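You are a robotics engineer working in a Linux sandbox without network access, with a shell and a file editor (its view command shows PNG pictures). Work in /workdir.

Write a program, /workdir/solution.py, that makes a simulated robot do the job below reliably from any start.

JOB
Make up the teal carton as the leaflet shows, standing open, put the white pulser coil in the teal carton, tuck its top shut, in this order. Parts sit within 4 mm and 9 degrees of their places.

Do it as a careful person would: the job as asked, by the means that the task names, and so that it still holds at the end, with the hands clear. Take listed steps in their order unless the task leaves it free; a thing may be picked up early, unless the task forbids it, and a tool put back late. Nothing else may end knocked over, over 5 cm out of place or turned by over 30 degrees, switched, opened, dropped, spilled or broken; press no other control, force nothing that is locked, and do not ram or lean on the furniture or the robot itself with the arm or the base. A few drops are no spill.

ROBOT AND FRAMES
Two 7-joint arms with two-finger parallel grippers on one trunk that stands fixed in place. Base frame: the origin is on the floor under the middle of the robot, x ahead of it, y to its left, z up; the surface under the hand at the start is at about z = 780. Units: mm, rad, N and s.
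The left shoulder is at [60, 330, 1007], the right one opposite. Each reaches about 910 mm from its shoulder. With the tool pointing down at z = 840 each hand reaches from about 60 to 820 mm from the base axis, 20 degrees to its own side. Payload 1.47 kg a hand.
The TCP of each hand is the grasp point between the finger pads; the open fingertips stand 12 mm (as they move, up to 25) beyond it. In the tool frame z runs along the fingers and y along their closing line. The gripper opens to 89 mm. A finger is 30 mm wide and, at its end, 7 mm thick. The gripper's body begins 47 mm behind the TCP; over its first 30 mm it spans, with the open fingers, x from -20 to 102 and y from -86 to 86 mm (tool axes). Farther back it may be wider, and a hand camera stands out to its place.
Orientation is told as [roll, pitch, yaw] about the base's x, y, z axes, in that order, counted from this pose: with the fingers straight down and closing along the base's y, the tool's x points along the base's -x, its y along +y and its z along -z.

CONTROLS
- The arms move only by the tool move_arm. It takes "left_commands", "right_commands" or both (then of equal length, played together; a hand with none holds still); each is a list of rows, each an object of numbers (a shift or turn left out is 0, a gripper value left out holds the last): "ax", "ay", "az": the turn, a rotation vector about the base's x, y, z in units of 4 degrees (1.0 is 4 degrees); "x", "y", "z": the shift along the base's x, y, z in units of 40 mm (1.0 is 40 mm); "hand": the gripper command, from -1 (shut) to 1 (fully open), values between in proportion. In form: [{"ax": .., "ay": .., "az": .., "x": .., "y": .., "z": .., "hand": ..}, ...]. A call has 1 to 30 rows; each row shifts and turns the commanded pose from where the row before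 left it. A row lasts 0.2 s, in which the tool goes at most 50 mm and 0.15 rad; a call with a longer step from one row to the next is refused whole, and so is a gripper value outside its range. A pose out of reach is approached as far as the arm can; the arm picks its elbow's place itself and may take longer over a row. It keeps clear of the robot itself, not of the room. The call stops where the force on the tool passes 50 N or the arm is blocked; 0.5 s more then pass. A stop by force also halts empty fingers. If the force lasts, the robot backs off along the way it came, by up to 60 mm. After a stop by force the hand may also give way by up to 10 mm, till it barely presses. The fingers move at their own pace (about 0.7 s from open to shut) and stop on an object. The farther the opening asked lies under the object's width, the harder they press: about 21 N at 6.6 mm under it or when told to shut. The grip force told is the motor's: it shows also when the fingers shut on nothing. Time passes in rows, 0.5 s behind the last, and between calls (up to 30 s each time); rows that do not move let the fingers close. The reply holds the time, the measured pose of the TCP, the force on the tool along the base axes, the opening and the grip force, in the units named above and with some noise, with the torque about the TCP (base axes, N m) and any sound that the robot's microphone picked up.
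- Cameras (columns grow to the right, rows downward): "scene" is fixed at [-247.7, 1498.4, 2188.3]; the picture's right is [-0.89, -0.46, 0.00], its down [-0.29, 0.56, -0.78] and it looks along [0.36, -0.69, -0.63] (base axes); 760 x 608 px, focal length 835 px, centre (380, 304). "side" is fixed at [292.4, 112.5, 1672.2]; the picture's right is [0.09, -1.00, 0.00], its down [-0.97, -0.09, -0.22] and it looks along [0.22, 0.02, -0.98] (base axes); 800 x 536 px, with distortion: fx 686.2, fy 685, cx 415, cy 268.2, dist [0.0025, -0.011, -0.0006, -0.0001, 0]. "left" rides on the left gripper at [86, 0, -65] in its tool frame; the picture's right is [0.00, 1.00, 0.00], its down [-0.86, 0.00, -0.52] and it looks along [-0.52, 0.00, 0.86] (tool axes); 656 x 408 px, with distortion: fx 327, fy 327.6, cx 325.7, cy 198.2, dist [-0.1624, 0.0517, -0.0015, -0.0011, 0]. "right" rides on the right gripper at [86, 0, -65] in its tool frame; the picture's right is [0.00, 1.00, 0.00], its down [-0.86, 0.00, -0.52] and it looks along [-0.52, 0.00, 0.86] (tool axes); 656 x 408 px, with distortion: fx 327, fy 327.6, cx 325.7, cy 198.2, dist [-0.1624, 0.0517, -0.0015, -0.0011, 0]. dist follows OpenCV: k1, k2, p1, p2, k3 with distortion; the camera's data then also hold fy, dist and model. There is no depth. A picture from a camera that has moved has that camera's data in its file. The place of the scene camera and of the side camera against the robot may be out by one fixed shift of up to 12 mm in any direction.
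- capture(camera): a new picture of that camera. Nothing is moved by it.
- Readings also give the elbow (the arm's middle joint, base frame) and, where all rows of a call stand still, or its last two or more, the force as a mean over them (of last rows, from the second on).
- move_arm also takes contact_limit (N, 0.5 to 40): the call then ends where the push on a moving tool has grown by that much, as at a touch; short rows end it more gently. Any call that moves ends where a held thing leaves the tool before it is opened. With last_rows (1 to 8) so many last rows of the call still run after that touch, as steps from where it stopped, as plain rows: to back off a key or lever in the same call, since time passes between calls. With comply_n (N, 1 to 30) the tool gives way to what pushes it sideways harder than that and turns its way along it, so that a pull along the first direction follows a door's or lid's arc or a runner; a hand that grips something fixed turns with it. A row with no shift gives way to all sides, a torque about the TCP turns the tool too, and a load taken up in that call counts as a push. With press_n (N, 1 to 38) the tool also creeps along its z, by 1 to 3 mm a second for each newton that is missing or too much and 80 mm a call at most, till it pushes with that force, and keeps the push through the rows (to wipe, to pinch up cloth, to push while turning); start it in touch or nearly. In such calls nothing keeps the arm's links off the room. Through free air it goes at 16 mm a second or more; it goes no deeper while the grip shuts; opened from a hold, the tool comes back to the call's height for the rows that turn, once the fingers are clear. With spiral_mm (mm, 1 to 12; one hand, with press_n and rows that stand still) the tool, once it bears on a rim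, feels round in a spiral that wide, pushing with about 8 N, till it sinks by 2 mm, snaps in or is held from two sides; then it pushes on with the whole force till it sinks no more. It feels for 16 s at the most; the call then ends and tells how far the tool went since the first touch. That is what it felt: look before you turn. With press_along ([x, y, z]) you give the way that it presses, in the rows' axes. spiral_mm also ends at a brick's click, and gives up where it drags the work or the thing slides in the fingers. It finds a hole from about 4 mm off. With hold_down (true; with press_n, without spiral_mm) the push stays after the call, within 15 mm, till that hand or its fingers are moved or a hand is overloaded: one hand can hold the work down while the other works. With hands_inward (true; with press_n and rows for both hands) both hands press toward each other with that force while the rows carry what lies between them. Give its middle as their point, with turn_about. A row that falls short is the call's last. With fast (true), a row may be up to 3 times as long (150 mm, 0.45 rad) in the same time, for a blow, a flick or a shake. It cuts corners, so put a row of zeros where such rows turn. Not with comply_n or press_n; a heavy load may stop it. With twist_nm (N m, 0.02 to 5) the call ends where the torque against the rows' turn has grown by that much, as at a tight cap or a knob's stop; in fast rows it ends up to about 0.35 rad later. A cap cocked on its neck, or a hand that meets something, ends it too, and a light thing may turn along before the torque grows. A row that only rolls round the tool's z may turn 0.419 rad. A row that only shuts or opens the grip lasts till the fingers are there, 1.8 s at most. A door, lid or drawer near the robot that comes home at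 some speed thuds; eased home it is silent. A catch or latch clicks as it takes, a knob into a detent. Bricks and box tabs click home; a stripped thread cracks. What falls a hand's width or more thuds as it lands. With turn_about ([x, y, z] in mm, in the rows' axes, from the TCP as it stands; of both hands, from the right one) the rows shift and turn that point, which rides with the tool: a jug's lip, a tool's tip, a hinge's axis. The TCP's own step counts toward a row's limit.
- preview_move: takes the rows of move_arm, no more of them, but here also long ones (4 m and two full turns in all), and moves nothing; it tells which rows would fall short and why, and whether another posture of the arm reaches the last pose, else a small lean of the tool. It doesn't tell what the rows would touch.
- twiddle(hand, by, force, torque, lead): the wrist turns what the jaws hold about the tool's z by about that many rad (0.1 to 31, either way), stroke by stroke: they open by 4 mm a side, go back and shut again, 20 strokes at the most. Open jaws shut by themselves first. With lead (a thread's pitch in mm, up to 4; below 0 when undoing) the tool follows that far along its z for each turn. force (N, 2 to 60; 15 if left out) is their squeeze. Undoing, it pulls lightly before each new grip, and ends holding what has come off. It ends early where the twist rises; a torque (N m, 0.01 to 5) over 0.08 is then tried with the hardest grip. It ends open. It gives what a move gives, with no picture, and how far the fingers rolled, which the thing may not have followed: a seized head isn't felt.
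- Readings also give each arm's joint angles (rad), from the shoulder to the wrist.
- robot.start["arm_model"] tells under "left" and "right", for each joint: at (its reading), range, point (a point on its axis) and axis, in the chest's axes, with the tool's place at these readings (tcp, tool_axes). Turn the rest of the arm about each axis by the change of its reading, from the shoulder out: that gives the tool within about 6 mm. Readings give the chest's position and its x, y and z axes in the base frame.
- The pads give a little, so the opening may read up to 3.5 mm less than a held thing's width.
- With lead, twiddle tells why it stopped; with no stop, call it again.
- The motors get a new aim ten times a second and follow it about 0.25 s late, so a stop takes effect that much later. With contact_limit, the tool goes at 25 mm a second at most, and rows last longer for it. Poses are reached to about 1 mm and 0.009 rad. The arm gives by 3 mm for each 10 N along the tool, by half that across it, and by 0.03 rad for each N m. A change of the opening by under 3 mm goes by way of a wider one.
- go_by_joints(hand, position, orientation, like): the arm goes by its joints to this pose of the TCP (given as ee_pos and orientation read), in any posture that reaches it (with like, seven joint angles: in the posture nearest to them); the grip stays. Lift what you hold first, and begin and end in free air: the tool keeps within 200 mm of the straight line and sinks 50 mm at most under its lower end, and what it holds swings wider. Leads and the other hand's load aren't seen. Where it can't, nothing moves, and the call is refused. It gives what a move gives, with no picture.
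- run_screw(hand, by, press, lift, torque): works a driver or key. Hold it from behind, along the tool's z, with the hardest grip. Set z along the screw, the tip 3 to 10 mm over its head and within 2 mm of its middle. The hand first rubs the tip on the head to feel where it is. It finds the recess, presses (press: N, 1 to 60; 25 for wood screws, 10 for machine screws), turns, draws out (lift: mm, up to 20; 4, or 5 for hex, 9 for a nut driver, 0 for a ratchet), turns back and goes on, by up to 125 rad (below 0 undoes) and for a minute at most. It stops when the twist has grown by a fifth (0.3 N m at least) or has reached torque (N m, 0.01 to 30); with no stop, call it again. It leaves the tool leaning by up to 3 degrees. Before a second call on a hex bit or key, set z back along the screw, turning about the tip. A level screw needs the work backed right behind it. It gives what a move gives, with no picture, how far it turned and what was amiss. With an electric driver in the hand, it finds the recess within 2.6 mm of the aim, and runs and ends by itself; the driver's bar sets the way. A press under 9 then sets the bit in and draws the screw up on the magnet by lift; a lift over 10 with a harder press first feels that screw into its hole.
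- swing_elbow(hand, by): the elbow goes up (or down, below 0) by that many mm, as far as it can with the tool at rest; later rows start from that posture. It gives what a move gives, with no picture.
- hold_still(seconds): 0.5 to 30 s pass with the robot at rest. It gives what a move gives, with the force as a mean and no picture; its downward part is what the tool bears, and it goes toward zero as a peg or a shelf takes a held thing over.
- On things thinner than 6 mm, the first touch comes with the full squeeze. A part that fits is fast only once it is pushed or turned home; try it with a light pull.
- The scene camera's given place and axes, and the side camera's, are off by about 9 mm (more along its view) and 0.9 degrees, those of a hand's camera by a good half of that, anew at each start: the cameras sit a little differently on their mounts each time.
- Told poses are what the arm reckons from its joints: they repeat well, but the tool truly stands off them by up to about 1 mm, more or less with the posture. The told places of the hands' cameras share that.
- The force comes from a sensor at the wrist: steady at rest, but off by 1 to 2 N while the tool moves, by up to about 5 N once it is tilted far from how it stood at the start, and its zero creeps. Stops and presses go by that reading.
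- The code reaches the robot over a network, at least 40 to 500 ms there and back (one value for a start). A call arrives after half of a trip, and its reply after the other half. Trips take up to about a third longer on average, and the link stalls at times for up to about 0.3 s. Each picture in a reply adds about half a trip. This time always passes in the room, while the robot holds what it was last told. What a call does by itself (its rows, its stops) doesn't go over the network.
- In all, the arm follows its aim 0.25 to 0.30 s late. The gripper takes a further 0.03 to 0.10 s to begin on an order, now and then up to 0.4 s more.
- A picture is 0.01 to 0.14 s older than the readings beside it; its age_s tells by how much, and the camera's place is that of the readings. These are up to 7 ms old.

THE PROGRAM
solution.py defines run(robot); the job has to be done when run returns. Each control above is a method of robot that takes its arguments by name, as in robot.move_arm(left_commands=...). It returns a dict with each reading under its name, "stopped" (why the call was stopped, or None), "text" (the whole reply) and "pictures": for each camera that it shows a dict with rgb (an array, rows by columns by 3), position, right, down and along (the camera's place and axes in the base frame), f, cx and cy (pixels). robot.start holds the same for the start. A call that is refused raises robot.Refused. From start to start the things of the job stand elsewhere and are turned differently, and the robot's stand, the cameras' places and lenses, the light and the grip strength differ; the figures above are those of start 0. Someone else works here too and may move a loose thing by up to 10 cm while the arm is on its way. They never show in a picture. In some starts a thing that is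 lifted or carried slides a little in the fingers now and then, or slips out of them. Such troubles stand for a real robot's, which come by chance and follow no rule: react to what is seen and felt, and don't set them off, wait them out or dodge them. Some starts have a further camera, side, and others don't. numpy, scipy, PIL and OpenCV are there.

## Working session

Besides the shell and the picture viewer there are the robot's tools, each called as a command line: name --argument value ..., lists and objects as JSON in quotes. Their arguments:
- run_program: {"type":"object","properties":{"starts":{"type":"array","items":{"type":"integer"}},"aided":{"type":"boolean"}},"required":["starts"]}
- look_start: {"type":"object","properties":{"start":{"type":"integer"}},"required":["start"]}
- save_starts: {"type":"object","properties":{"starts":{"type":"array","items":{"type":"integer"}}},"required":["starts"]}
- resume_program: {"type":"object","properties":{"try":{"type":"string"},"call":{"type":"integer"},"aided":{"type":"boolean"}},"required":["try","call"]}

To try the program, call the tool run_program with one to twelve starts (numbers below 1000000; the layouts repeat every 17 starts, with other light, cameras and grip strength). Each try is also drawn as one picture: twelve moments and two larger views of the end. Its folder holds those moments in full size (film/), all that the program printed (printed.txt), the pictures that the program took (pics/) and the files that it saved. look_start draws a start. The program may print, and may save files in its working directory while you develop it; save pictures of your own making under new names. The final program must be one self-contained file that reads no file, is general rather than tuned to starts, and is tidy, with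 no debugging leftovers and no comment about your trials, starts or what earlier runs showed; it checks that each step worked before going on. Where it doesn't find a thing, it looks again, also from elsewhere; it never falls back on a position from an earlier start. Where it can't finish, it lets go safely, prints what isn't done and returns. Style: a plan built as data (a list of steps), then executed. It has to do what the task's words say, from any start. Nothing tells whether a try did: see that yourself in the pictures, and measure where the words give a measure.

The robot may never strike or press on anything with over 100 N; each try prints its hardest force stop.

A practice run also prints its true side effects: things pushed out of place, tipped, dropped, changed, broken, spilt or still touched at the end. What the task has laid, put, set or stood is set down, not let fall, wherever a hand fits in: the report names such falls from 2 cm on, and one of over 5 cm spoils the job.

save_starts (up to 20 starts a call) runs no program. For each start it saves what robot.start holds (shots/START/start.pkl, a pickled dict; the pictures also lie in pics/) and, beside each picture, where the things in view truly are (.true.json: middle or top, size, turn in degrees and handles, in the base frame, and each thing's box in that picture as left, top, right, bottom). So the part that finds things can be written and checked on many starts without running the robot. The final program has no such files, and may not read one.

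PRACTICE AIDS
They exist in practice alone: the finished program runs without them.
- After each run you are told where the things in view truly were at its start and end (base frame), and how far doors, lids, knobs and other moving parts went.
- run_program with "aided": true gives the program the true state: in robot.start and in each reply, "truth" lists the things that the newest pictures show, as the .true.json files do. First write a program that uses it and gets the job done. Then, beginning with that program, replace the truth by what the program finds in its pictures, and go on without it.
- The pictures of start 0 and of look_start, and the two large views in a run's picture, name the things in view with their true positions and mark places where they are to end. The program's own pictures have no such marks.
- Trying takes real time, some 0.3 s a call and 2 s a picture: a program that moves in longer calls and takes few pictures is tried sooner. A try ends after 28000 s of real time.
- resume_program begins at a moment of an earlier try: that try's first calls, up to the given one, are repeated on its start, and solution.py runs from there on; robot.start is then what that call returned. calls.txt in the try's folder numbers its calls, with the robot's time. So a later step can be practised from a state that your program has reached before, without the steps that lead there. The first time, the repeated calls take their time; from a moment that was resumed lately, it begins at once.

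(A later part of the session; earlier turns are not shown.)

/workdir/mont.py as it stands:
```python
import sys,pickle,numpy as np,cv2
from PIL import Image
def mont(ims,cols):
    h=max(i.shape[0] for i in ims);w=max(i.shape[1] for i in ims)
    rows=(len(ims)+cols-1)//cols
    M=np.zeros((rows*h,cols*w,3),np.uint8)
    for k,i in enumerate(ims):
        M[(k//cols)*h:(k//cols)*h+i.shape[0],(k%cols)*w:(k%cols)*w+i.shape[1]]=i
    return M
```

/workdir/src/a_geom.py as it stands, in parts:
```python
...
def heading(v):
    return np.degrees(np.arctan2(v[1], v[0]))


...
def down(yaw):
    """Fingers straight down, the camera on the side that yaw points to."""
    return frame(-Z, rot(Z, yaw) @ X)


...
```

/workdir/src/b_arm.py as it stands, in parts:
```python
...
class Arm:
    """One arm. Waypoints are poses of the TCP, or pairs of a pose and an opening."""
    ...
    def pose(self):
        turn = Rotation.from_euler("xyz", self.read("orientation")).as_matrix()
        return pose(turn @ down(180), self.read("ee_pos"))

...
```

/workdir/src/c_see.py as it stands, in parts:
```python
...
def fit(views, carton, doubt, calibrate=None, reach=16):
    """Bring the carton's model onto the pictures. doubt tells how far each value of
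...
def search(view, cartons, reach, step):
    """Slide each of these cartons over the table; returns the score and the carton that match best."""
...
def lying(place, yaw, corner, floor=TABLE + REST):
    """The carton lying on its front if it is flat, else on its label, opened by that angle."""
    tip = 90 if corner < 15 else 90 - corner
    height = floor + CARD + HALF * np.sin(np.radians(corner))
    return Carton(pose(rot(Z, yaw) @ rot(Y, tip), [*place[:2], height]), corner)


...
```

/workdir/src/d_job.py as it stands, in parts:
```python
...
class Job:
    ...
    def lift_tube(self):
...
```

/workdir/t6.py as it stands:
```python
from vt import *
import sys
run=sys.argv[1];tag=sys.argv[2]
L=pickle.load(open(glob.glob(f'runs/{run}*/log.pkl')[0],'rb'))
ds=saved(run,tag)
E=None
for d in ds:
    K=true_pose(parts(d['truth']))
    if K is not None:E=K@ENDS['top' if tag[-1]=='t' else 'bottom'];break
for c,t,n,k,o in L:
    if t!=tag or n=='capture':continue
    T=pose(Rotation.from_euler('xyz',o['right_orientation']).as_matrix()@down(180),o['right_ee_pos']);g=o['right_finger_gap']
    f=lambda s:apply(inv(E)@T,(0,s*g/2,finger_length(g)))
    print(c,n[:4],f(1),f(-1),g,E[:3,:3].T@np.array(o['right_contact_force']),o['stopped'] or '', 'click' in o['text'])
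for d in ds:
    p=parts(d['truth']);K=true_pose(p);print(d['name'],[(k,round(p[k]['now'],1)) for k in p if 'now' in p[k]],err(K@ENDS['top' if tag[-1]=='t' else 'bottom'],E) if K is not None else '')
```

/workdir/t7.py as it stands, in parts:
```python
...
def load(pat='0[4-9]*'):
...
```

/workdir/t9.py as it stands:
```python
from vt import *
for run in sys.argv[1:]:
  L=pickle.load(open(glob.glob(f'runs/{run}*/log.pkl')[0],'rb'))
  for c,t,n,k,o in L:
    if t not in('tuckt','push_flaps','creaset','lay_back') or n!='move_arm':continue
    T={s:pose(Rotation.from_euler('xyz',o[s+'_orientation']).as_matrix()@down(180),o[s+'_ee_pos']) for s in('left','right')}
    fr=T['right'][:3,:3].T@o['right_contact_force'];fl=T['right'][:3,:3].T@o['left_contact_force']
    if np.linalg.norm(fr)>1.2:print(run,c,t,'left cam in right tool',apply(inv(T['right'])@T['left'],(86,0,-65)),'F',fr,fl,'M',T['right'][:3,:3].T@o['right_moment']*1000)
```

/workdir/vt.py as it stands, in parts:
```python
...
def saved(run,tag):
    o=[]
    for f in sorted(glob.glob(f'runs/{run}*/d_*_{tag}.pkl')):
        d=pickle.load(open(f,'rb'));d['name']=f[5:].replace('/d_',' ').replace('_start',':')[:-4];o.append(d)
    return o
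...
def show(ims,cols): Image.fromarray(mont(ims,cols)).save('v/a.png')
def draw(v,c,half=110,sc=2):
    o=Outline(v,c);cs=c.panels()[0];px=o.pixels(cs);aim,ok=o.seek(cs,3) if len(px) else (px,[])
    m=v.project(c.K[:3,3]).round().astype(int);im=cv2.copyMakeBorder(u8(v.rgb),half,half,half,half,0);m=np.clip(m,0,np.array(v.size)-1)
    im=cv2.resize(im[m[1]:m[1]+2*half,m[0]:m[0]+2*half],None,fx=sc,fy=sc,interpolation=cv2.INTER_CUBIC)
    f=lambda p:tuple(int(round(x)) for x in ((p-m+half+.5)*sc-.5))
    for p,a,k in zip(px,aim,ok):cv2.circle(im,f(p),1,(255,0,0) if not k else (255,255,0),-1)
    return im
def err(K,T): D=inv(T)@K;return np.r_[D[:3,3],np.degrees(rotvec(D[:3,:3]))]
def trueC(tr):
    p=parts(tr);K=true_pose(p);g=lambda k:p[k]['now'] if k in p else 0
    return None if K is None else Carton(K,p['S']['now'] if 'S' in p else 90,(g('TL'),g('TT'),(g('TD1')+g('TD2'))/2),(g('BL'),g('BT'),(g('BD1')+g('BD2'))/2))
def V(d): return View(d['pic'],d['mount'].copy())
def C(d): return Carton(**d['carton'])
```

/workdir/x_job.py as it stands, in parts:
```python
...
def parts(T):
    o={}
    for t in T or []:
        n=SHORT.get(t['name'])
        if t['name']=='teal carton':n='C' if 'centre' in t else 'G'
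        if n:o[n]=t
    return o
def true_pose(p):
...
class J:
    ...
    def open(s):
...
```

run_program --starts '[0,2,10,12,14]' --aided true

```text
start 0: the program ran to its end; ended at 254 s after 154 calls; force stops 0; side effects: none; picture: runs/054_start0/film.png
truly, at the start (base frame, mm): white pulser coil middle [490.0, 47.0, 790.0], turned -53.0 degrees; teal carton top [603.0, 192.0, 819.0], turned -167.0 degrees; back box flap middle [565.0, -144.0, 915.0], turned to -18.0 degrees (shut 90.0, open -18.0); left box flap middle [456.0, -230.0, 912.0], turned to -18.0 degrees (shut 90.0, open -18.0); sealed carton middle [495.0, -183.0, 850.0], turned 0.0 degrees; sealed carton middle [542.0, -183.0, 850.0], turned 0.0 degrees; sealed carton middle [495.0, -230.0, 850.0], turned 0.0 degrees; sealed carton middle [588.0, -183.0, 850.0], turned 0.0 degrees; top tuck middle [540.0, 272.0, 802.0], turned to 0.0 degrees (shut 90.0, open 0.0); sealed carton middle [542.0, -230.0, 850.0], turned 0.0 degrees; top lid middle [546.0, 245.0, 802.0], turned to 0.0 degrees (shut 90.0, open 0.0); carton panel middle [556.0, 202.0, 802.0], turned to 6.0 degrees (shut 0.0, open 90.0); sealed carton middle [588.0, -230.0, 850.0], turned 0.0 degrees; sealed carton middle [635.0, -183.0, 850.0], turned 0.0 degrees; side panel middle [556.0, 202.0, 799.0], turned to 6.0 degrees (shut 0.0, open 90.0); sealed carton middle [495.0, -276.0, 850.0], turned 0.0 degrees
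truly, at the end (base frame, mm): teal carton middle [451.0, 140.0, 803.0], turned -75.0 degrees; white pulser coil middle [490.0, 45.0, 790.0], turned -54.0 degrees; teal carton top [473.0, 146.0, 783.0], turned -75.0 degrees; top label-side dust flap middle [478.0, 124.0, 836.0], turned to -0.0 degrees (shut 90.0, open 0.0); top far-side dust flap middle [468.0, 168.0, 836.0], turned to 0.0 degrees (shut 90.0, open 0.0); top lid middle [515.0, 157.0, 828.0], turned to -83.9 degrees (shut 90.0, open 0.0); top tuck middle [538.0, 163.0, 837.0], turned to 69.1 degrees (shut 90.0, open 0.0); side panel middle [479.0, 124.0, 803.0], turned to 89.6 degrees (shut 0.0, open 90.0); carton panel middle [495.0, 152.0, 803.0], turned to 89.6 degrees (shut 0.0, open 90.0); carton panel middle [467.0, 168.0, 803.0], turned to 89.6 degrees (shut 0.0, open 90.0); bottom tuck middle [492.0, 151.0, 787.0], turned to 102.3 degrees (shut 90.0, open 0.0); bottom label-side dust flap middle [477.0, 135.0, 783.0], turned to 97.9 degrees (shut 90.0, open 0.0); bottom far-side dust flap middle [469.0, 156.0, 781.0], turned to 89.4 degrees (shut 90.0, open 0.0); bottom lid middle [473.0, 146.0, 780.0], turned to 90.0 degrees (shut 90.0, open 0.0); blank rest middle [580.0, 208.0, 789.0], turned -77.0 degrees; carton leaflet middle [743.0, 130.0, 913.0], turned -89.0 degrees
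truly, parts that move: back box flap turns from 90 (shut) to -18 (open) degrees: -18 at the start, -18 to -18 on the way, -18 at the end; left box flap turns from 90 (shut) to -18 (open) degrees: -18 at the start, -18 to -18 on the way, -18 at the end; top tuck turns from 90 (shut) to 0 (open) degrees: 0 at the start, 0 to 85.1 on the way, 69.1 at the end; top lid turns from 90 (shut) to 0 (open) degrees: 0 at the start, -88.4 to 0.2 on the way, -83.9 at the end; carton panel turns from 0 (shut) to 90 (open) degrees: 6 at the start, 6 to 6 on the way, 6 at the end; side panel turns from 0 (shut) to 90 (open) degrees: 6 at the start, 6 to 106.5 on the way, 89.6 at the end; right box flap turns from 90 (shut) to -18 (open) degrees: -18 at the start, -18 to -18 on the way, -18 at the end; front box flap turns from 90 (shut) to -18 (open) degrees: -18 at the start, -18 to -18 on the way, -18 at the end
2 survey: spot [473. 146.] 14 mount [-3.4 -1.1 -6.4] coil err [ 0.  -0.7]
53 square: q1.00 [-1  2  1  0 -1  0] M0.34@59
66 creaseb: saw -28/71 true -29/75
80 tuckb: lid-29(-29) 82(81) 90(90) 98(98) 98(98) 100(100) 100(100) 102(102) lid89(90) 90/102/89/98
120 creaset: saw -29/66 true -28/69
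143 pick_coil: coil err [-0.7 -0.8]
put the coil in: the right arm stopped: stopped in row 1 (right hand): the held thing left the tool; the commanded pose is now the measured one
put the coil in: the coil is not in the fingers
Not done: put the coil in, steady the carton, fold the top dust flaps, tuck the top shut, let go
calls 154 t 254

start 2: the program ran to its end; ended at 347 s after 207 calls; force stops 0; side effects: none; picture: runs/054_start2/film.png
truly, at the start (base frame, mm): white pulser coil middle [539.0, -125.0, 790.0], turned 17.0 degrees; teal carton top [524.0, 102.0, 819.0], turned 158.0 degrees; top lid middle [508.0, 179.0, 802.0], turned to 0.0 degrees (shut 90.0, open 0.0); top tuck middle [518.0, 204.0, 802.0], turned to 0.0 degrees (shut 90.0, open 0.0); carton panel middle [491.0, 137.0, 802.0], turned to 6.0 degrees (shut 0.0, open 90.0); side panel middle [491.0, 137.0, 799.0], turned to 6.0 degrees (shut 0.0, open 90.0); bottom label-side dust flap middle [478.0, 108.0, 799.0], turned to -0.0 degrees (shut 90.0, open 0.0); top far-side dust flap middle [543.0, 151.0, 800.0], turned to 0.0 degrees (shut 90.0, open 0.0); back box flap middle [565.0, -244.0, 915.0], turned to -18.0 degrees (shut 90.0, open -18.0); carton panel middle [532.0, 121.0, 800.0], turned to 6.0 degrees (shut 0.0, open 90.0); blank rest middle [514.0, 128.0, 789.0], turned -112.0 degrees; left box flap middle [456.0, -330.0, 912.0], turned to -18.0 degrees (shut 90.0, open -18.0); bottom far-side dust flap middle [521.0, 91.0, 799.0], turned to 0.0 degrees (shut 90.0, open 0.0); bottom lid middle [515.0, 80.0, 796.0], turned to -0.0 degrees (shut 90.0, open 0.0); bottom tuck middle [505.0, 54.0, 796.0], turned to -0.0 degrees (shut 90.0, open 0.0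); sealed carton middle [495.0, -283.0, 850.0], turned 0.0 degrees
truly, at the end (base frame, mm): teal carton middle [459.0, 40.0, 803.0], turned -84.0 degrees; white pulser coil middle [482.0, 40.0, 792.0], turned -87.0 degrees; teal carton top [481.0, 42.0, 783.0], turned -84.0 degrees; blank rest middle [515.0, 133.0, 789.0], turned -112.0 degrees; top far-side dust flap middle [482.0, 54.0, 825.0], turned to 89.3 degrees (shut 90.0, open 0.0); top lid middle [481.0, 43.0, 826.0], turned to 90.0 degrees (shut 90.0, open 0.0); carton panel middle [479.0, 65.0, 803.0], turned to 91.2 degrees (shut 0.0, open 90.0); top label-side dust flap middle [481.0, 31.0, 824.0], turned to 97.9 degrees (shut 90.0, open 0.0); top tuck middle [461.0, 41.0, 819.0], turned to 98.6 degrees (shut 90.0, open 0.0); carton panel middle [504.0, 45.0, 803.0], turned to 91.2 degrees (shut 0.0, open 90.0); side panel middle [484.0, 20.0, 803.0], turned to 91.2 degrees (shut 0.0, open 90.0); bottom far-side dust flap middle [479.0, 53.0, 781.0], turned to 89.3 degrees (shut 90.0, open 0.0); bottom tuck middle [502.0, 44.0, 787.0], turned to 99.6 degrees (shut 90.0, open 0.0); bottom lid middle [482.0, 42.0, 780.0], turned to 90.0 degrees (shut 90.0, open 0.0); bottom label-side dust flap middle [484.0, 31.0, 781.0], turned to 89.4 degrees (shut 90.0, open 0.0); carton leaflet middle [735.0, -29.0, 913.0], turned -90.0 degrees
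truly, parts that move: top lid turns from 90 (shut) to 0 (open) degrees: 0 at the start, -83.9 to 90 on the way, 90 at the end; top tuck turns from 90 (shut) to 0 (open) degrees: 0 at the start, 0 to 98.6 on the way, 98.6 at the end; carton panel turns from 0 (shut) to 90 (open) degrees: 6 at the start, 6 to 6 on the way, 6 at the end; side panel turns from 0 (shut) to 90 (open) degrees: 6 at the start, 6 to 132.1 on the way, 91.2 at the end; bottom label-side dust flap turns from 90 (shut) to 0 (open) degrees: -0 at the start, -0 to 100 on the way, 89.4 at the end; top far-side dust flap turns from 90 (shut) to 0 (open) degrees: 0 at the start, 0 to 98.8 on the way, 89.3 at the end; back box flap turns from 90 (shut) to -18 (open) degrees: -18 at the start, -18 to -18 on the way, -18 at the end; carton panel turns from 0 (shut) to 90 (open) degrees: 6 at the start, 6 to 6 on the way, 6 at the end
2 survey: spot [479.  38.] 14 mount [-0.5 -1.8  1.5] coil err [1.3 0. ]
53 square: q0.96 [0 3 0 0 0 0] q0.98 [0 3 0 0 0 0]
66 creaseb: saw -31/69 true -31/73
80 tuckb: lid-31(-31) 86(85) 98(96) 98(96) 101(100) q0.97 [0 3 0 0 0 0] lid89(90) 90/100/89/100
114 creaset: saw -30/61 true -30/64
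137 pick_coil: coil err [ 1.  -0.1]
145 put_coil: in K [  0.3 -11.5  -2. ] -4.0 0 seen [-0.  -3.6] -79/64/0/-0 90/100/89/90
172 tuckt: q0.97 [ 0 -2 -1  1  0  0] lid6(-81) M0.27@183 q0.69 [-1 -2 -1  1  0  0] 90(89) 93(92) 100(98) 100(98) 101(99) q0.96 [ 0 -2  0  1  0  0] lid90(90) 90/99/89/98
The coil is in the carton, and the carton is shut.
calls 207 t 347

start 10: the program ran to its end; ended at 441 s after 239 calls; force stops 0; side effects: none; picture: runs/054_start10/film.png
truly, at the start (base frame, mm): white pulser coil middle [540.0, 52.0, 790.0], turned 23.0 degrees; teal carton top [554.0, 163.0, 819.0], turned 170.0 degrees; back box flap middle [565.0, -244.0, 915.0], turned to -18.0 degrees (shut 90.0, open -18.0); top lid middle [522.0, 235.0, 802.0], turned to 0.0 degrees (shut 90.0, open 0.0); top tuck middle [527.0, 262.0, 802.0], turned to 0.0 degrees (shut 90.0, open 0.0); carton panel middle [514.0, 191.0, 802.0], turned to 6.0 degrees (shut 0.0, open 90.0); side panel middle [514.0, 191.0, 799.0], turned to 6.0 degrees (shut 0.0, open 90.0); bottom label-side dust flap middle [507.0, 160.0, 799.0], turned to -0.0 degrees (shut 90.0, open 0.0); top far-side dust flap middle [562.0, 215.0, 800.0], turned to 0.0 degrees (shut 90.0, open 0.0); carton panel middle [558.0, 183.0, 800.0], turned to 6.0 degrees (shut 0.0, open 90.0); blank rest middle [539.0, 187.0, 789.0], turned -100.0 degrees; bottom far-side dust flap middle [553.0, 151.0, 799.0], turned to 0.0 degrees (shut 90.0, open 0.0); bottom tuck middle [544.0, 112.0, 796.0], turned to -0.0 degrees (shut 90.0, open 0.0); bottom lid middle [549.0, 140.0, 796.0], turned to -0.0 degrees (shut 90.0, open 0.0); left box flap middle [456.0, -330.0, 912.0], turned to -18.0 degrees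 (shut 90.0, open -18.0); sealed carton middle [495.0, -283.0, 850.0], turned 0.0 degrees
truly, at the end (base frame, mm): teal carton middle [451.0, -68.0, 803.0], turned -74.0 degrees; white pulser coil middle [472.0, -64.0, 792.0], turned -70.0 degrees; teal carton top [473.0, -62.0, 783.0], turned -74.0 degrees; top lid middle [473.0, -62.0, 826.0], turned to 90.0 degrees (shut 90.0, open 0.0); top far-side dust flap middle [471.0, -51.0, 825.0], turned to 89.3 degrees (shut 90.0, open 0.0); carton panel middle [467.0, -41.0, 803.0], turned to 89.7 degrees (shut 0.0, open 90.0); top tuck middle [454.0, -68.0, 819.0], turned to 100.1 degrees (shut 90.0, open 0.0); side panel middle [479.0, -84.0, 803.0], turned to 89.7 degrees (shut 0.0, open 90.0); carton panel middle [495.0, -56.0, 803.0], turned to 89.7 degrees (shut 0.0, open 90.0); bottom far-side dust flap middle [469.0, -52.0, 781.0], turned to 89.3 degrees (shut 90.0, open 0.0); blank rest middle [539.0, 187.0, 789.0], turned -100.0 degrees; bottom tuck middle [492.0, -57.0, 787.0], turned to 103.7 degrees (shut 90.0, open 0.0); bottom lid middle [473.0, -62.0, 780.0], turned to 90.0 degrees (shut 90.0, open 0.0); bottom label-side dust flap middle [477.0, -73.0, 781.0], turned to 89.3 degrees (shut 90.0, open 0.0); back box flap middle [565.0, -244.0, 915.0], turned to -18.0 degrees (shut 90.0, open -18.0); sealed carton middle [495.0, -283.0, 850.0], turned 0.0 degrees
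truly, parts that move: back box flap turns from 90 (shut) to -18 (open) degrees: -18 at the start, -18 to -18 on the way, -18 at the end; top lid turns from 90 (shut) to 0 (open) degrees: 0 at the start, -88.7 to 90 on the way, 90 at the end; top tuck turns from 90 (shut) to 0 (open) degrees: 0 at the start, 0 to 112.6 on the way, 100.1 at the end; carton panel turns from 0 (shut) to 90 (open) degrees: 6 at the start, 6 to 6 on the way, 6 at the end; side panel turns from 0 (shut) to 90 (open) degrees: 6 at the start, 6 to 131.5 on the way, 89.7 at the end; bottom label-side dust flap turns from 90 (shut) to 0 (open) degrees: -0 at the start, -0 to 91.2 on the way, 89.3 at the end; top far-side dust flap turns from 90 (shut) to 0 (open) degrees: 0 at the start, 0 to 97.2 on the way, 89.3 at the end; carton panel turns from 0 (shut) to 90 (open) degrees: 6 at the start, 6 to 6 on the way, 6 at the end
2 survey: spot [473. -64.] 14 mount [ -1.2   1.7 -10.4] coil err [ 0.  -0.3]
44 lift_tube: q0.51 [  5   0   0   1 -15   0]
65 creaseb: saw -34/79 true -34/83
79 tuckb: lid-34(-34) 84(86) 85(87) 98(98) 98(98) 98(99) 102(104) lid90(90) 90/104/89/91
117 creaset: saw -30/68 true -29/70
140 pick_coil: coil err [-0.4 -1.2]
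148 put_coil: in K [  1.1 -11.5  -2.3] 5.0 0 seen [ 1.5 -1.8] -85/70/0/-0 90/104/89/89
175 tuckt: lid6(-86) M0.66@185 short [475. -66. 856.] -74 [11.  3. 18.] [ 0.2  0.1  0.3  2.3 -0.2  0.5  2. ]
tuck the top shut: the right arm stopped: it fell short
186 tuckt: short [486. -63. 934.] -75 [-12.  -3. -18.] [ 0.2  0.   0.3  2.3 -0.1  0.7  1.9] lid-25(-25) 112(113)
tuck the top shut: the tuck does not point at the slot
202 tuckt: lid6(-39) 84(82) 86(85) 98(98) 98(98) 99(98) 100(100) lid90(90) 90/100/89/99
The coil is in the carton, and the carton is shut.
calls 239 t 441

start 12: the program ran to its end; ended at 274 s after 170 calls; force stops 0; side effects: none; picture: runs/054_start12/film.png
truly, at the start (base frame, mm): white pulser coil middle [489.0, -49.0, 790.0], turned 49.0 degrees; teal carton top [577.0, 66.0, 819.0], turned -156.0 degrees; back box flap middle [565.0, -344.0, 915.0], turned to -18.0 degrees (shut 90.0, open -18.0); top tuck middle [499.0, 132.0, 802.0], turned to 0.0 degrees (shut 90.0, open 0.0); left box flap middle [456.0, -430.0, 912.0], turned to -18.0 degrees (shut 90.0, open -18.0); sealed carton middle [495.0, -383.0, 850.0], turned 0.0 degrees; top lid middle [511.0, 107.0, 802.0], turned to 0.0 degrees (shut 90.0, open 0.0); sealed carton middle [542.0, -383.0, 850.0], turned 0.0 degrees; bottom label-side dust flap middle [541.0, 36.0, 799.0], turned to -0.0 degrees (shut 90.0, open 0.0); carton panel middle [529.0, 66.0, 802.0], turned to 6.0 degrees (shut 0.0, open 90.0); top far-side dust flap middle [555.0, 113.0, 800.0], turned to 0.0 degrees (shut 90.0, open 0.0); side panel middle [529.0, 66.0, 799.0], turned to 6.0 degrees (shut 0.0, open 90.0); bottom tuck middle [599.0, 19.0, 796.0], turned to -0.0 degrees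 (shut 90.0, open 0.0); sealed carton middle [588.0, -383.0, 850.0], turned 0.0 degrees; sealed carton middle [495.0, -430.0, 850.0], turned 0.0 degrees; bottom lid middle [587.0, 44.0, 796.0], turned to -0.0 degrees (shut 90.0, open 0.0)
truly, at the end (base frame, mm): teal carton middle [545.0, -155.0, 803.0], turned -91.0 degrees; white pulser coil middle [568.0, -145.0, 834.0], turned -92.0 degrees; teal carton top [567.0, -156.0, 783.0], turned -91.0 degrees; top tuck middle [625.0, -157.0, 852.0], turned to 80.7 degrees (shut 90.0, open 0.0); top lid middle [609.0, -156.0, 836.0], turned to -62.3 degrees (shut 90.0, open 0.0); top label-side dust flap middle [566.0, -167.0, 823.0], turned to 100.0 degrees (shut 90.0, open 0.0); top far-side dust flap middle [569.0, -123.0, 825.0], turned to -86.3 degrees (shut 90.0, open 0.0); side panel middle [567.0, -178.0, 803.0], turned to 89.5 degrees (shut 0.0, open 90.0); carton panel middle [589.0, -156.0, 803.0], turned to 89.5 degrees (shut 0.0, open 90.0); carton panel middle [567.0, -133.0, 803.0], turned to 89.5 degrees (shut 0.0, open 90.0); blank rest middle [552.0, 76.0, 789.0], turned -66.0 degrees; bottom tuck middle [587.0, -156.0, 787.0], turned to 101.6 degrees (shut 90.0, open 0.0); bottom label-side dust flap middle [568.0, -167.0, 782.0], turned to 94.7 degrees (shut 90.0, open 0.0); bottom far-side dust flap middle [566.0, -145.0, 781.0], turned to 89.4 degrees (shut 90.0, open 0.0); bottom lid middle [567.0, -156.0, 780.0], turned to 90.0 degrees (shut 90.0, open 0.0); carton leaflet middle [742.0, -74.0, 913.0], turned -91.0 degrees
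truly, parts that move: back box flap turns from 90 (shut) to -18 (open) degrees: -18 at the start, -18 to -18 on the way, -18 at the end; top tuck turns from 90 (shut) to 0 (open) degrees: 0 at the start, 0 to 91.8 on the way, 80.7 at the end; left box flap turns from 90 (shut) to -18 (open) degrees: -18 at the start, -18 to -18 on the way, -18 at the end; top lid turns from 90 (shut) to 0 (open) degrees: 0 at the start, -95 to 0.3 on the way, -62.3 at the end; bottom label-side dust flap turns from 90 (shut) to 0 (open) degrees: -0 at the start, -0 to 100 on the way, 94.7 at the end; carton panel turns from 0 (shut) to 90 (open) degrees: 6 at the start, 6 to 6 on the way, 6 at the end; top far-side dust flap turns from 90 (shut) to 0 (open) degrees: 0 at the start, -89.4 to 0 on the way, -86.3 at the end; side panel turns from 0 (shut) to 90 (open) degrees: 6 at the start, 6 to 134.5 on the way, 89.5 at the end
2 survey: spot [ 569. -136.] -2 mount [-2.1 -0.1  1.6] coil err [0.3 0.7]
45 lift_tube: q0.61 [ 2 -1  0  0 -6  0]
66 creaseb: saw -28/58 true -28/61
80 tuckb: lid6(-28) 84(86) 86(86) 107(107) lid89(90) 90/104/89/100
116 creaset: saw -33/78 true -32/81
139 pick_coil: coil err [-0.6 -0.3]
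147 put_coil: <stopped in row 6 (right hand): the force on the tool changed> in K [-0.9 30.5 10.9] -1.0 4 seen [ 1. 16.] -62/81/-86/100 90/102/89/95
156 steady: q0.19 [-3  0 19  0  1  0]
steady the carton: the carton does not stand where it was put
161 steady: q0.20 [ 4  0 19  0  1  0]
steady the carton: the carton does not stand where it was put
166 steady: q0.21 [-3  0 19  0  1  0]
steady the carton: the carton does not stand where it was put
Not done: steady the carton, fold the top dust flaps, tuck the top shut, let go
calls 170 t 274

start 14: the program ran to its end; ended at 102 s after 64 calls; force stops 0; side effects: none; picture: runs/054_start14/film.png
truly, at the start (base frame, mm): white pulser coil middle [573.0, -77.0, 790.0], turned 130.0 degrees; teal carton top [600.0, 33.0, 819.0], turned -166.0 degrees; top tuck middle [536.0, 113.0, 802.0], turned to 0.0 degrees (shut 90.0, open 0.0); top lid middle [542.0, 86.0, 802.0], turned to 0.0 degrees (shut 90.0, open 0.0); top far-side dust flap middle [587.0, 84.0, 800.0], turned to 0.0 degrees (shut 90.0, open 0.0); carton panel middle [553.0, 43.0, 802.0], turned to 6.0 degrees (shut 0.0, open 90.0); side panel middle [553.0, 43.0, 799.0], turned to 6.0 degrees (shut 0.0, open 90.0); back box flap middle [565.0, -344.0, 915.0], turned to -18.0 degrees (shut 90.0, open -18.0); carton panel middle [596.0, 53.0, 800.0], turned to 6.0 degrees (shut 0.0, open 90.0); bottom label-side dust flap middle [559.0, 11.0, 799.0], turned to -0.0 degrees (shut 90.0, open 0.0); blank rest middle [577.0, 48.0, 789.0], turned -76.0 degrees; left box flap middle [456.0, -430.0, 912.0], turned to -18.0 degrees (shut 90.0, open -18.0); bottom far-side dust flap middle [604.0, 22.0, 799.0], turned to 0.0 degrees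 (shut 90.0, open 0.0); sealed carton middle [495.0, -383.0, 850.0], turned 0.0 degrees; bottom lid middle [606.0, 10.0, 796.0], turned to -0.0 degrees (shut 90.0, open 0.0); bottom tuck middle [613.0, -17.0, 796.0], turned to -0.0 degrees (shut 90.0, open 0.0)
truly, at the end (base frame, mm): teal carton middle [610.0, 57.0, 819.0], turned 13.0 degrees; white pulser coil middle [573.0, -77.0, 790.0], turned 130.0 degrees; teal carton top [593.0, 32.0, 818.0], turned 13.0 degrees; carton panel middle [588.0, 52.0, 841.0], turned to 90.9 degrees (shut 0.0, open 90.0); bottom far-side dust flap middle [596.0, 21.0, 841.0], turned to 0.0 degrees (shut 90.0, open 0.0); top far-side dust flap middle [580.0, 84.0, 841.0], turned to 0.0 degrees (shut 90.0, open 0.0); carton panel middle [567.0, 47.0, 819.0], turned to 90.9 degrees (shut 0.0, open 90.0); bottom lid middle [620.0, 14.0, 819.0], turned to -0.0 degrees (shut 90.0, open 0.0); top lid middle [557.0, 91.0, 819.0], turned to 0.1 degrees (shut 90.0, open 0.0); bottom tuck middle [626.0, -13.0, 819.0], turned to -0.0 degrees (shut 90.0, open 0.0); side panel middle [589.0, 52.0, 796.0], turned to 90.9 degrees (shut 0.0, open 90.0); bottom label-side dust flap middle [595.0, 21.0, 796.0], turned to -0.0 degrees (shut 90.0, open 0.0); top label-side dust flap middle [583.0, 84.0, 796.0], turned to -0.0 degrees (shut 90.0, open 0.0); top tuck middle [551.0, 118.0, 819.0], turned to 0.0 degrees (shut 90.0, open 0.0); blank rest middle [579.0, 49.0, 789.0], turned -77.0 degrees; carton leaflet middle [744.0, -58.0, 913.0], turned -92.0 degrees
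truly, parts that move: top tuck turns from 90 (shut) to 0 (open) degrees: 0 at the start, 0 to 0 on the way, 0 at the end; top lid turns from 90 (shut) to 0 (open) degrees: 0 at the start, 0 to 0.1 on the way, 0.1 at the end; top far-side dust flap turns from 90 (shut) to 0 (open) degrees: 0 at the start, 0 to 0 on the way, 0 at the end; carton panel turns from 0 (shut) to 90 (open) degrees: 6 at the start, 6 to 6 on the way, 6 at the end; side panel turns from 0 (shut) to 90 (open) degrees: 6 at the start, 6 to 131.9 on the way, 90.9 at the end; back box flap turns from 90 (shut) to -18 (open) degrees: -18 at the start, -18 to -18 on the way, -18 at the end; carton panel turns from 0 (shut) to 90 (open) degrees: 6 at the start, 6 to 6 on the way, 6 at the end; bottom label-side dust flap turns from 90 (shut) to 0 (open) degrees: -0 at the start, -0 to -0 on the way, -0 at the end
2 survey: spot [497. 128.] 14 mount [-1.9  1.2  0.6] coil err [-1.3  0.3]
45 lift_tube: q0.48 [  6   0   0   1 -14   0]
lift the carton: the carton has not stayed open
50 find_blank: M0.41@59 short [485. 127. 970.] -70 [ -10. -119.   -1.] [ 0.2  0.3  0.7  1.8 -0.6  1.3  1.9]
find the blank: the flat carton is not in sight
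61 find_blank: short [ 474.    8. 1029.] -46 [ -1.   2. -60.] [ 0.2  0.3  0.7  1.8 -0.6  1.3  1.9] short [ 473.   10. 1000.] -45 [  0.   0. -31.] [ 0.2  0.3  0.7  1.8 -0.6  1.3  1.9]
find the blank: the right arm stopped: it fell short
63 find_blank: short [ 473.   10. 1029.] -45 [  0.   0. -60.] [ 0.2  0.3  0.7  1.8 -0.6  1.3  1.9] short [ 473.   10. 1000.] -45 [  0.   0. -31.] [ 0.2  0.3  0.7  1.8 -0.6  1.3  1.9]
find the blank: the right arm stopped: it fell short
Not done: find the blank, survey the table, measure the blank, open the blank, lift the carton, square the carton, crease the bottom tuck, fold the bottom dust flaps, tuck the bottom shut, turn the carton over, crease the top tuck, lay the top lid back, stand the carton, pick up the coil, put the coil in, steady the carton, fold the top dust flaps, tuck the top shut, let go
calls 64 t 102
```

```bash
cd /workdir && cat > t11.py <<'EOF'
from vt import *
run=sys.argv[1]
for d in saved(run,'*'):
    if int(d['name'].split()[1][:4])<int(sys.argv[2]):continue
    p=parts(d['truth']);K=true_pose(p);print(d['name'],d['side'],K[:3,3] if K is not None else None,p['coil']['centre'] if 'coil' in p else None,d['right'][:3,3],round(heading(d['right'][:3,0])),d['left'][:3,3])
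EOF
python3 t11.py 054_start12 128 | head -9; python3 t6.py 054_start10 tuckt | sed -n 1,11p | cut -c1-100; python3 t9.py 054_start10 054_start2 | cut -c1-150 | grep -v push_fl
```

```text
054:12 0136_stand left [ 569.  -141.2  803.5] [489.0, -49.0, 790.0] [ 565.6 -230.1 1080.7] -93 [574.7  15.7 898.2]
054:12 0138_stand right [ 569.  -141.2  803.5] [489.0, -49.0, 790.0] [ 569.2 -149.1  924.9] -92 [574.7  15.7 898.2]
054:12 0143_pick_coil right [ 569.  -141.2  803.5] [489.0, -49.0, 790.0] [489.3 -48.7 853.5] 48 [ 578.   125.7 1007.6]
054:12 0145_pick_coil right [ 569.  -141.2  803.5] [489.0, -49.0, 790.0] [487.9 -49.6 812.3] 48 [ 578.   125.7 1007.6]
054:12 0149_put_coil right [ 569.  -141.2  803.5] [568.0, -144.0, 883.0] [ 568.3 -142.4  905.4] -92 [ 578.   125.7 1007.6]
054:12 0156_put_coil right [ 567.  -155.8  803.5] [568.0, -145.0, 834.0] [570.7 -83.2 912.4] -92 [ 578.   125.6 1007.7]
054:12 0158_steady left [ 567.  -155.8  803.5] [568.0, -145.0, 834.0] [570.5 -83.2 912.5] -92 [574.8  12.1 897.5]
054:12 0160_steady right [ 567.  -155.8  803.5] [568.0, -145.0, 834.0] [ 567.4 -155.8  925.2] -93 [574.7  11.6 897.6]
054:12 0163_steady left [ 567.  -155.9  803.5] [568.0, -145.0, 834.0] [ 567.2 -155.7  985.1] -93 [574.5  10.1 898.7]
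176 move [ 6.5 13.5 79.9] [-2.3 13.5 79.9] 8.8 [-0.4 -0.3 -0.1]  False
178 move [40.1  2.8  2.5] [33.7  2.8  2.6] 6.4 [-0.5 -0.2  0.3]  False
179 move [-51.1   3.3  17.8] [-57.3   3.4  19.5] 6.4 [-0.2 -0.   0.2]  False
180 hold [-51.1   3.2  18. ] [-57.3   3.3  19.7] 6.4 [-0.3 -0.1 -0. ]  False
181 move [-28.1   4.5  63.8] [-34.5   4.5  64.4] 6.4 [-0.5 -0.1  0.1]  False
182 move [11.9  4.7 63.7] [-73.5   4.2  57.9] 85.6 [-0.5 -0.2  0.1]  False
183 move [12.1  4.6 63.4] [-73.3   4.4  57.8] 85.6 [-0.3  0.1  0.1]  False
184 move [12.4  2.8  3. ] [-73.    2.4  -2.8] 85.6 [-0.4 -0.1  0.3]  False
185 move [ 3.7  2.3 19.8] [-41.4   2.9  31.9] 46.7 [-13.9   0.5  18.3]  False
186 move [14.8  1.9 62.7] [-26.2   2.3  71.3] 41.9 [-0.5  0.   0.3]  False
187 move [22.  15.7 80.3] [-19.9  15.9  80.6] 41.9 [-0.4 -0.1  0.3]  False
054_start10 127 lay_back left cam in right tool [-59.3  43.9 -62.4] F [-0.3  0.3 -1.6] [-0.1 -0.9  1.9] M [-45.1  60.5  14.4]
054_start10 185 tuckt left cam in right tool [-57.    8.1 -45.2] F [ -0.2 -18.1 -14.1] [-1.2  7.  -1.7] M [653.6  94.  -69.4]
054_start2 118 creaset left cam in right tool [-61.5  14.8 -64.3] F [-0.3 -1.3  0.2] [-0.5  0.2  1.6] M [-130.9   93.1    0.3]
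054_start2 124 lay_back left cam in right tool [-62.6  40.6 -64.3] F [ 0.2  2.4 -3. ] [-0.6 -3.   3.4] M [-24.8  64.3  43.1]
054_start2 173 tuckt left cam in right tool [-67.8   0.6  37.4] F [-0.2 -0.5  1.3] [-0.8 -0.4  0.4] M [-69.   53.2   3.3]
054_start2 183 tuckt left cam in right tool [-59.  -21.1 -57. ] F [ 2.1 -2.1  0.6] [-2.4  1.2 -0.4] M [-232.9   31.2 -134.8]
054_start2 197 tuckt left cam in right tool [-57.6 -17.6 -63.2] F [-0.4 -2.5 -3.9] [-0.7  0.5  0.4] M [-60.1  84.1 -17.8]
```

```bash
cd /workdir && cat > t12.py <<'EOF'
from vt import *
ims=[]
for r in sorted(glob.glob('runs/05[34]*')):
    ds=saved(r[5:]+'/','lift_tube') if 0 else [pickle.load(open(f,'rb')) for f in sorted(glob.glob(r+'/d_*lift_tube.pkl'))][:2]
    if len(ds)<2:continue
    views=[V(d) for d in ds];c=C(ds[0]);T=trueC(ds[1]['truth'])
    place, yaw = c.K[:3, 3], heading(c.K[:3, 1]) - 90
    guesses = [lying(place, yaw + turn, corner) for turn in (-16, -8, 0, 8, 16) for corner in (6, 30, 50, 70, 90, 110)]
    s,tube = search(views[0], guesses, 30, 3)
    c2,q = fit(views, tube, (5, 5, 3, 2, 10, 5, 12, 6, 0, 6))
    c3,q3=fit(views,T,(5, 5, 3, 2, 10, 5, 12, 6, 0, 6),reach=5)
    print(r[5:],'true S',T.corner,'roll',round(np.degrees(np.arcsin(T.K[2,0])),1),'z',T.K[2,3],'| guess',round(s,2),tube.corner,err(tube.K,T.K),'fit',round(q,2),round(c2.corner),err(c2.K,T.K),'from truth',round(q3,2))
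    if q<.65:ims+=[draw(views[0],tube,100,1.5),draw(views[1],c2,100,1.5)]
show(ims[:8],4)
EOF
python3 t12.py
```

```text
053_start0 true S 90 roll -0.9 z 819.0 | guess 0.8 110 [  9.7  -3.8  -1.4   0.  -20.9   0.1] fit 0.64 101 [  4.7  -0.7   0.6   0.2 -11.2  -0.3] from truth 0.87
053_start2 true S 89.3 roll -0.6 z 819.0 | guess 0.51 90 [ 1.9 -0.7 -0.2  0.1 -0.6  0.5] fit 0.87 88 [ 1.1 -0.3  0.3  0.2  0.   0.5] from truth 0.87
053_start3 true S 88.7 roll -1.3 z 819.0 | guess 0.71 110 [  9.5  -1.2  -1.3   1.  -21.2   6.6] fit 0.55 97 [ 3.2  0.4  0.4  0.7 -9.9  0.7] from truth 0.93
053_start5 true S 96.7 roll 6.8 z 818.6666666666666 | guess 0.83 110 [  4.5  -2.9  -1.7   2.  -13.2   7.9] fit 0.78 96 [-1.1 -1.1 -0.5  0.4 -0.3  0. ] from truth 0.78
053_start7 true S 92.5 roll 2.5 z 819.0 | guess 0.83 110 [  7.4  -1.6  -1.9   1.7 -17.5   7.7] fit 0.93 92 [ 0.2 -1.3 -2.  -0.3  0.4 -0.1] from truth 0.94
054_start0 true S 106.5 roll 16.4 z 818.0 | guess 0.88 110 [ 0.8 -0.8 -0.8  2.2 -3.6  6.5] fit 0.58 107 [-0.2 -0.2  0.6  0.9  0.3  0.3] from truth 0.58
054_start10 true S 85.1 roll -4.8 z 819.0 | guess 0.64 110 [ 13.3  -1.   -0.4   0.5 -24.8   4.9] fit 0.51 101 [  5.4  -0.2  -0.2   0.8 -15.2  -0.4] from truth 0.83
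054_start12 true S 92.7 roll 2.7 z 819.0 | guess 0.75 110 [  8.   -4.8  -1.9   1.5 -17.3   7.5] fit 0.61 98 [ 2.2 -1.  -0.1  0.3 -6.3  0.3] from truth 0.8
054_start14 true S 90.9 roll 0.8 z 819.0 | guess 0.74 110 [  8.3  -2.3  -1.6   1.7 -19.2   8.7] fit 0.48 104 [  5.9   0.3  -0.2   0.6 -14.3   0.1] from truth 0.91
054_start2 true S 88.6 roll -1.4 z 819.0 | guess 0.52 90 [ 0.8  2.3 -0.2 -0.1 -1.4 -0.1] fit 0.84 88 [ 1.2  0.2  0.  -0.  -0.2  0.1] from truth 0.86
```

```bash
cd /workdir
cp -r src src_054; python3 - <<'EOF'
from vt import *
for r in('054_start2','054_start10','054_start12','053_start7'):
    L=pickle.load(open(f'runs/{r}/log.pkl','rb'));o=[o for c,t,n,k,o in L if t=='stand' and n=='move_arm'][-1]
    T=pose(Rotation.from_euler('xyz',o['left_orientation']).as_matrix()@down(180),o['left_ee_pos']);print(T[:3,3],T[:3,0].round(2).tolist(),T[:3,2].round(2).tolist(),o['left_joint angles'])
d=pickle.load(open('shots/0/start.pkl','rb'));print([j['range'] for j in d['arm_model']['left']['joints']] if 'joints' in d['arm_model']['left'] else d['arm_model']['left'].keys())
EOF
```

```text
[ 415.3  292.5 1008.4] [0.11, -0.42, 0.9] [0.22, -0.88, -0.43] [-0.342, -0.288, -0.168, 2.505, 1.028, 1.47, -2.243]
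[ 409.   191.  1008.1] [0.1, -0.41, 0.9] [0.22, -0.88, -0.43] [-0.098, -0.449, -0.077, 2.662, 1.223, 1.234, -2.14]
[ 578.1  126.3 1008.2] [-0.01, -0.42, 0.91] [-0.03, -0.91, -0.42] [0.745, 0.424, -0.906, 1.852, 1.401, 1.63, -2.185]
[ 499.2  321.1 1007.7] [0.1, -0.41, 0.91] [0.22, -0.88, -0.42] [-0.963, 0.01, 0.482, 2.21, 1.084, 1.484, -2.253]
dict_keys(['at', 'range', 'point', 'axis', 'slides', 'tcp', 'tool_axes'])
```

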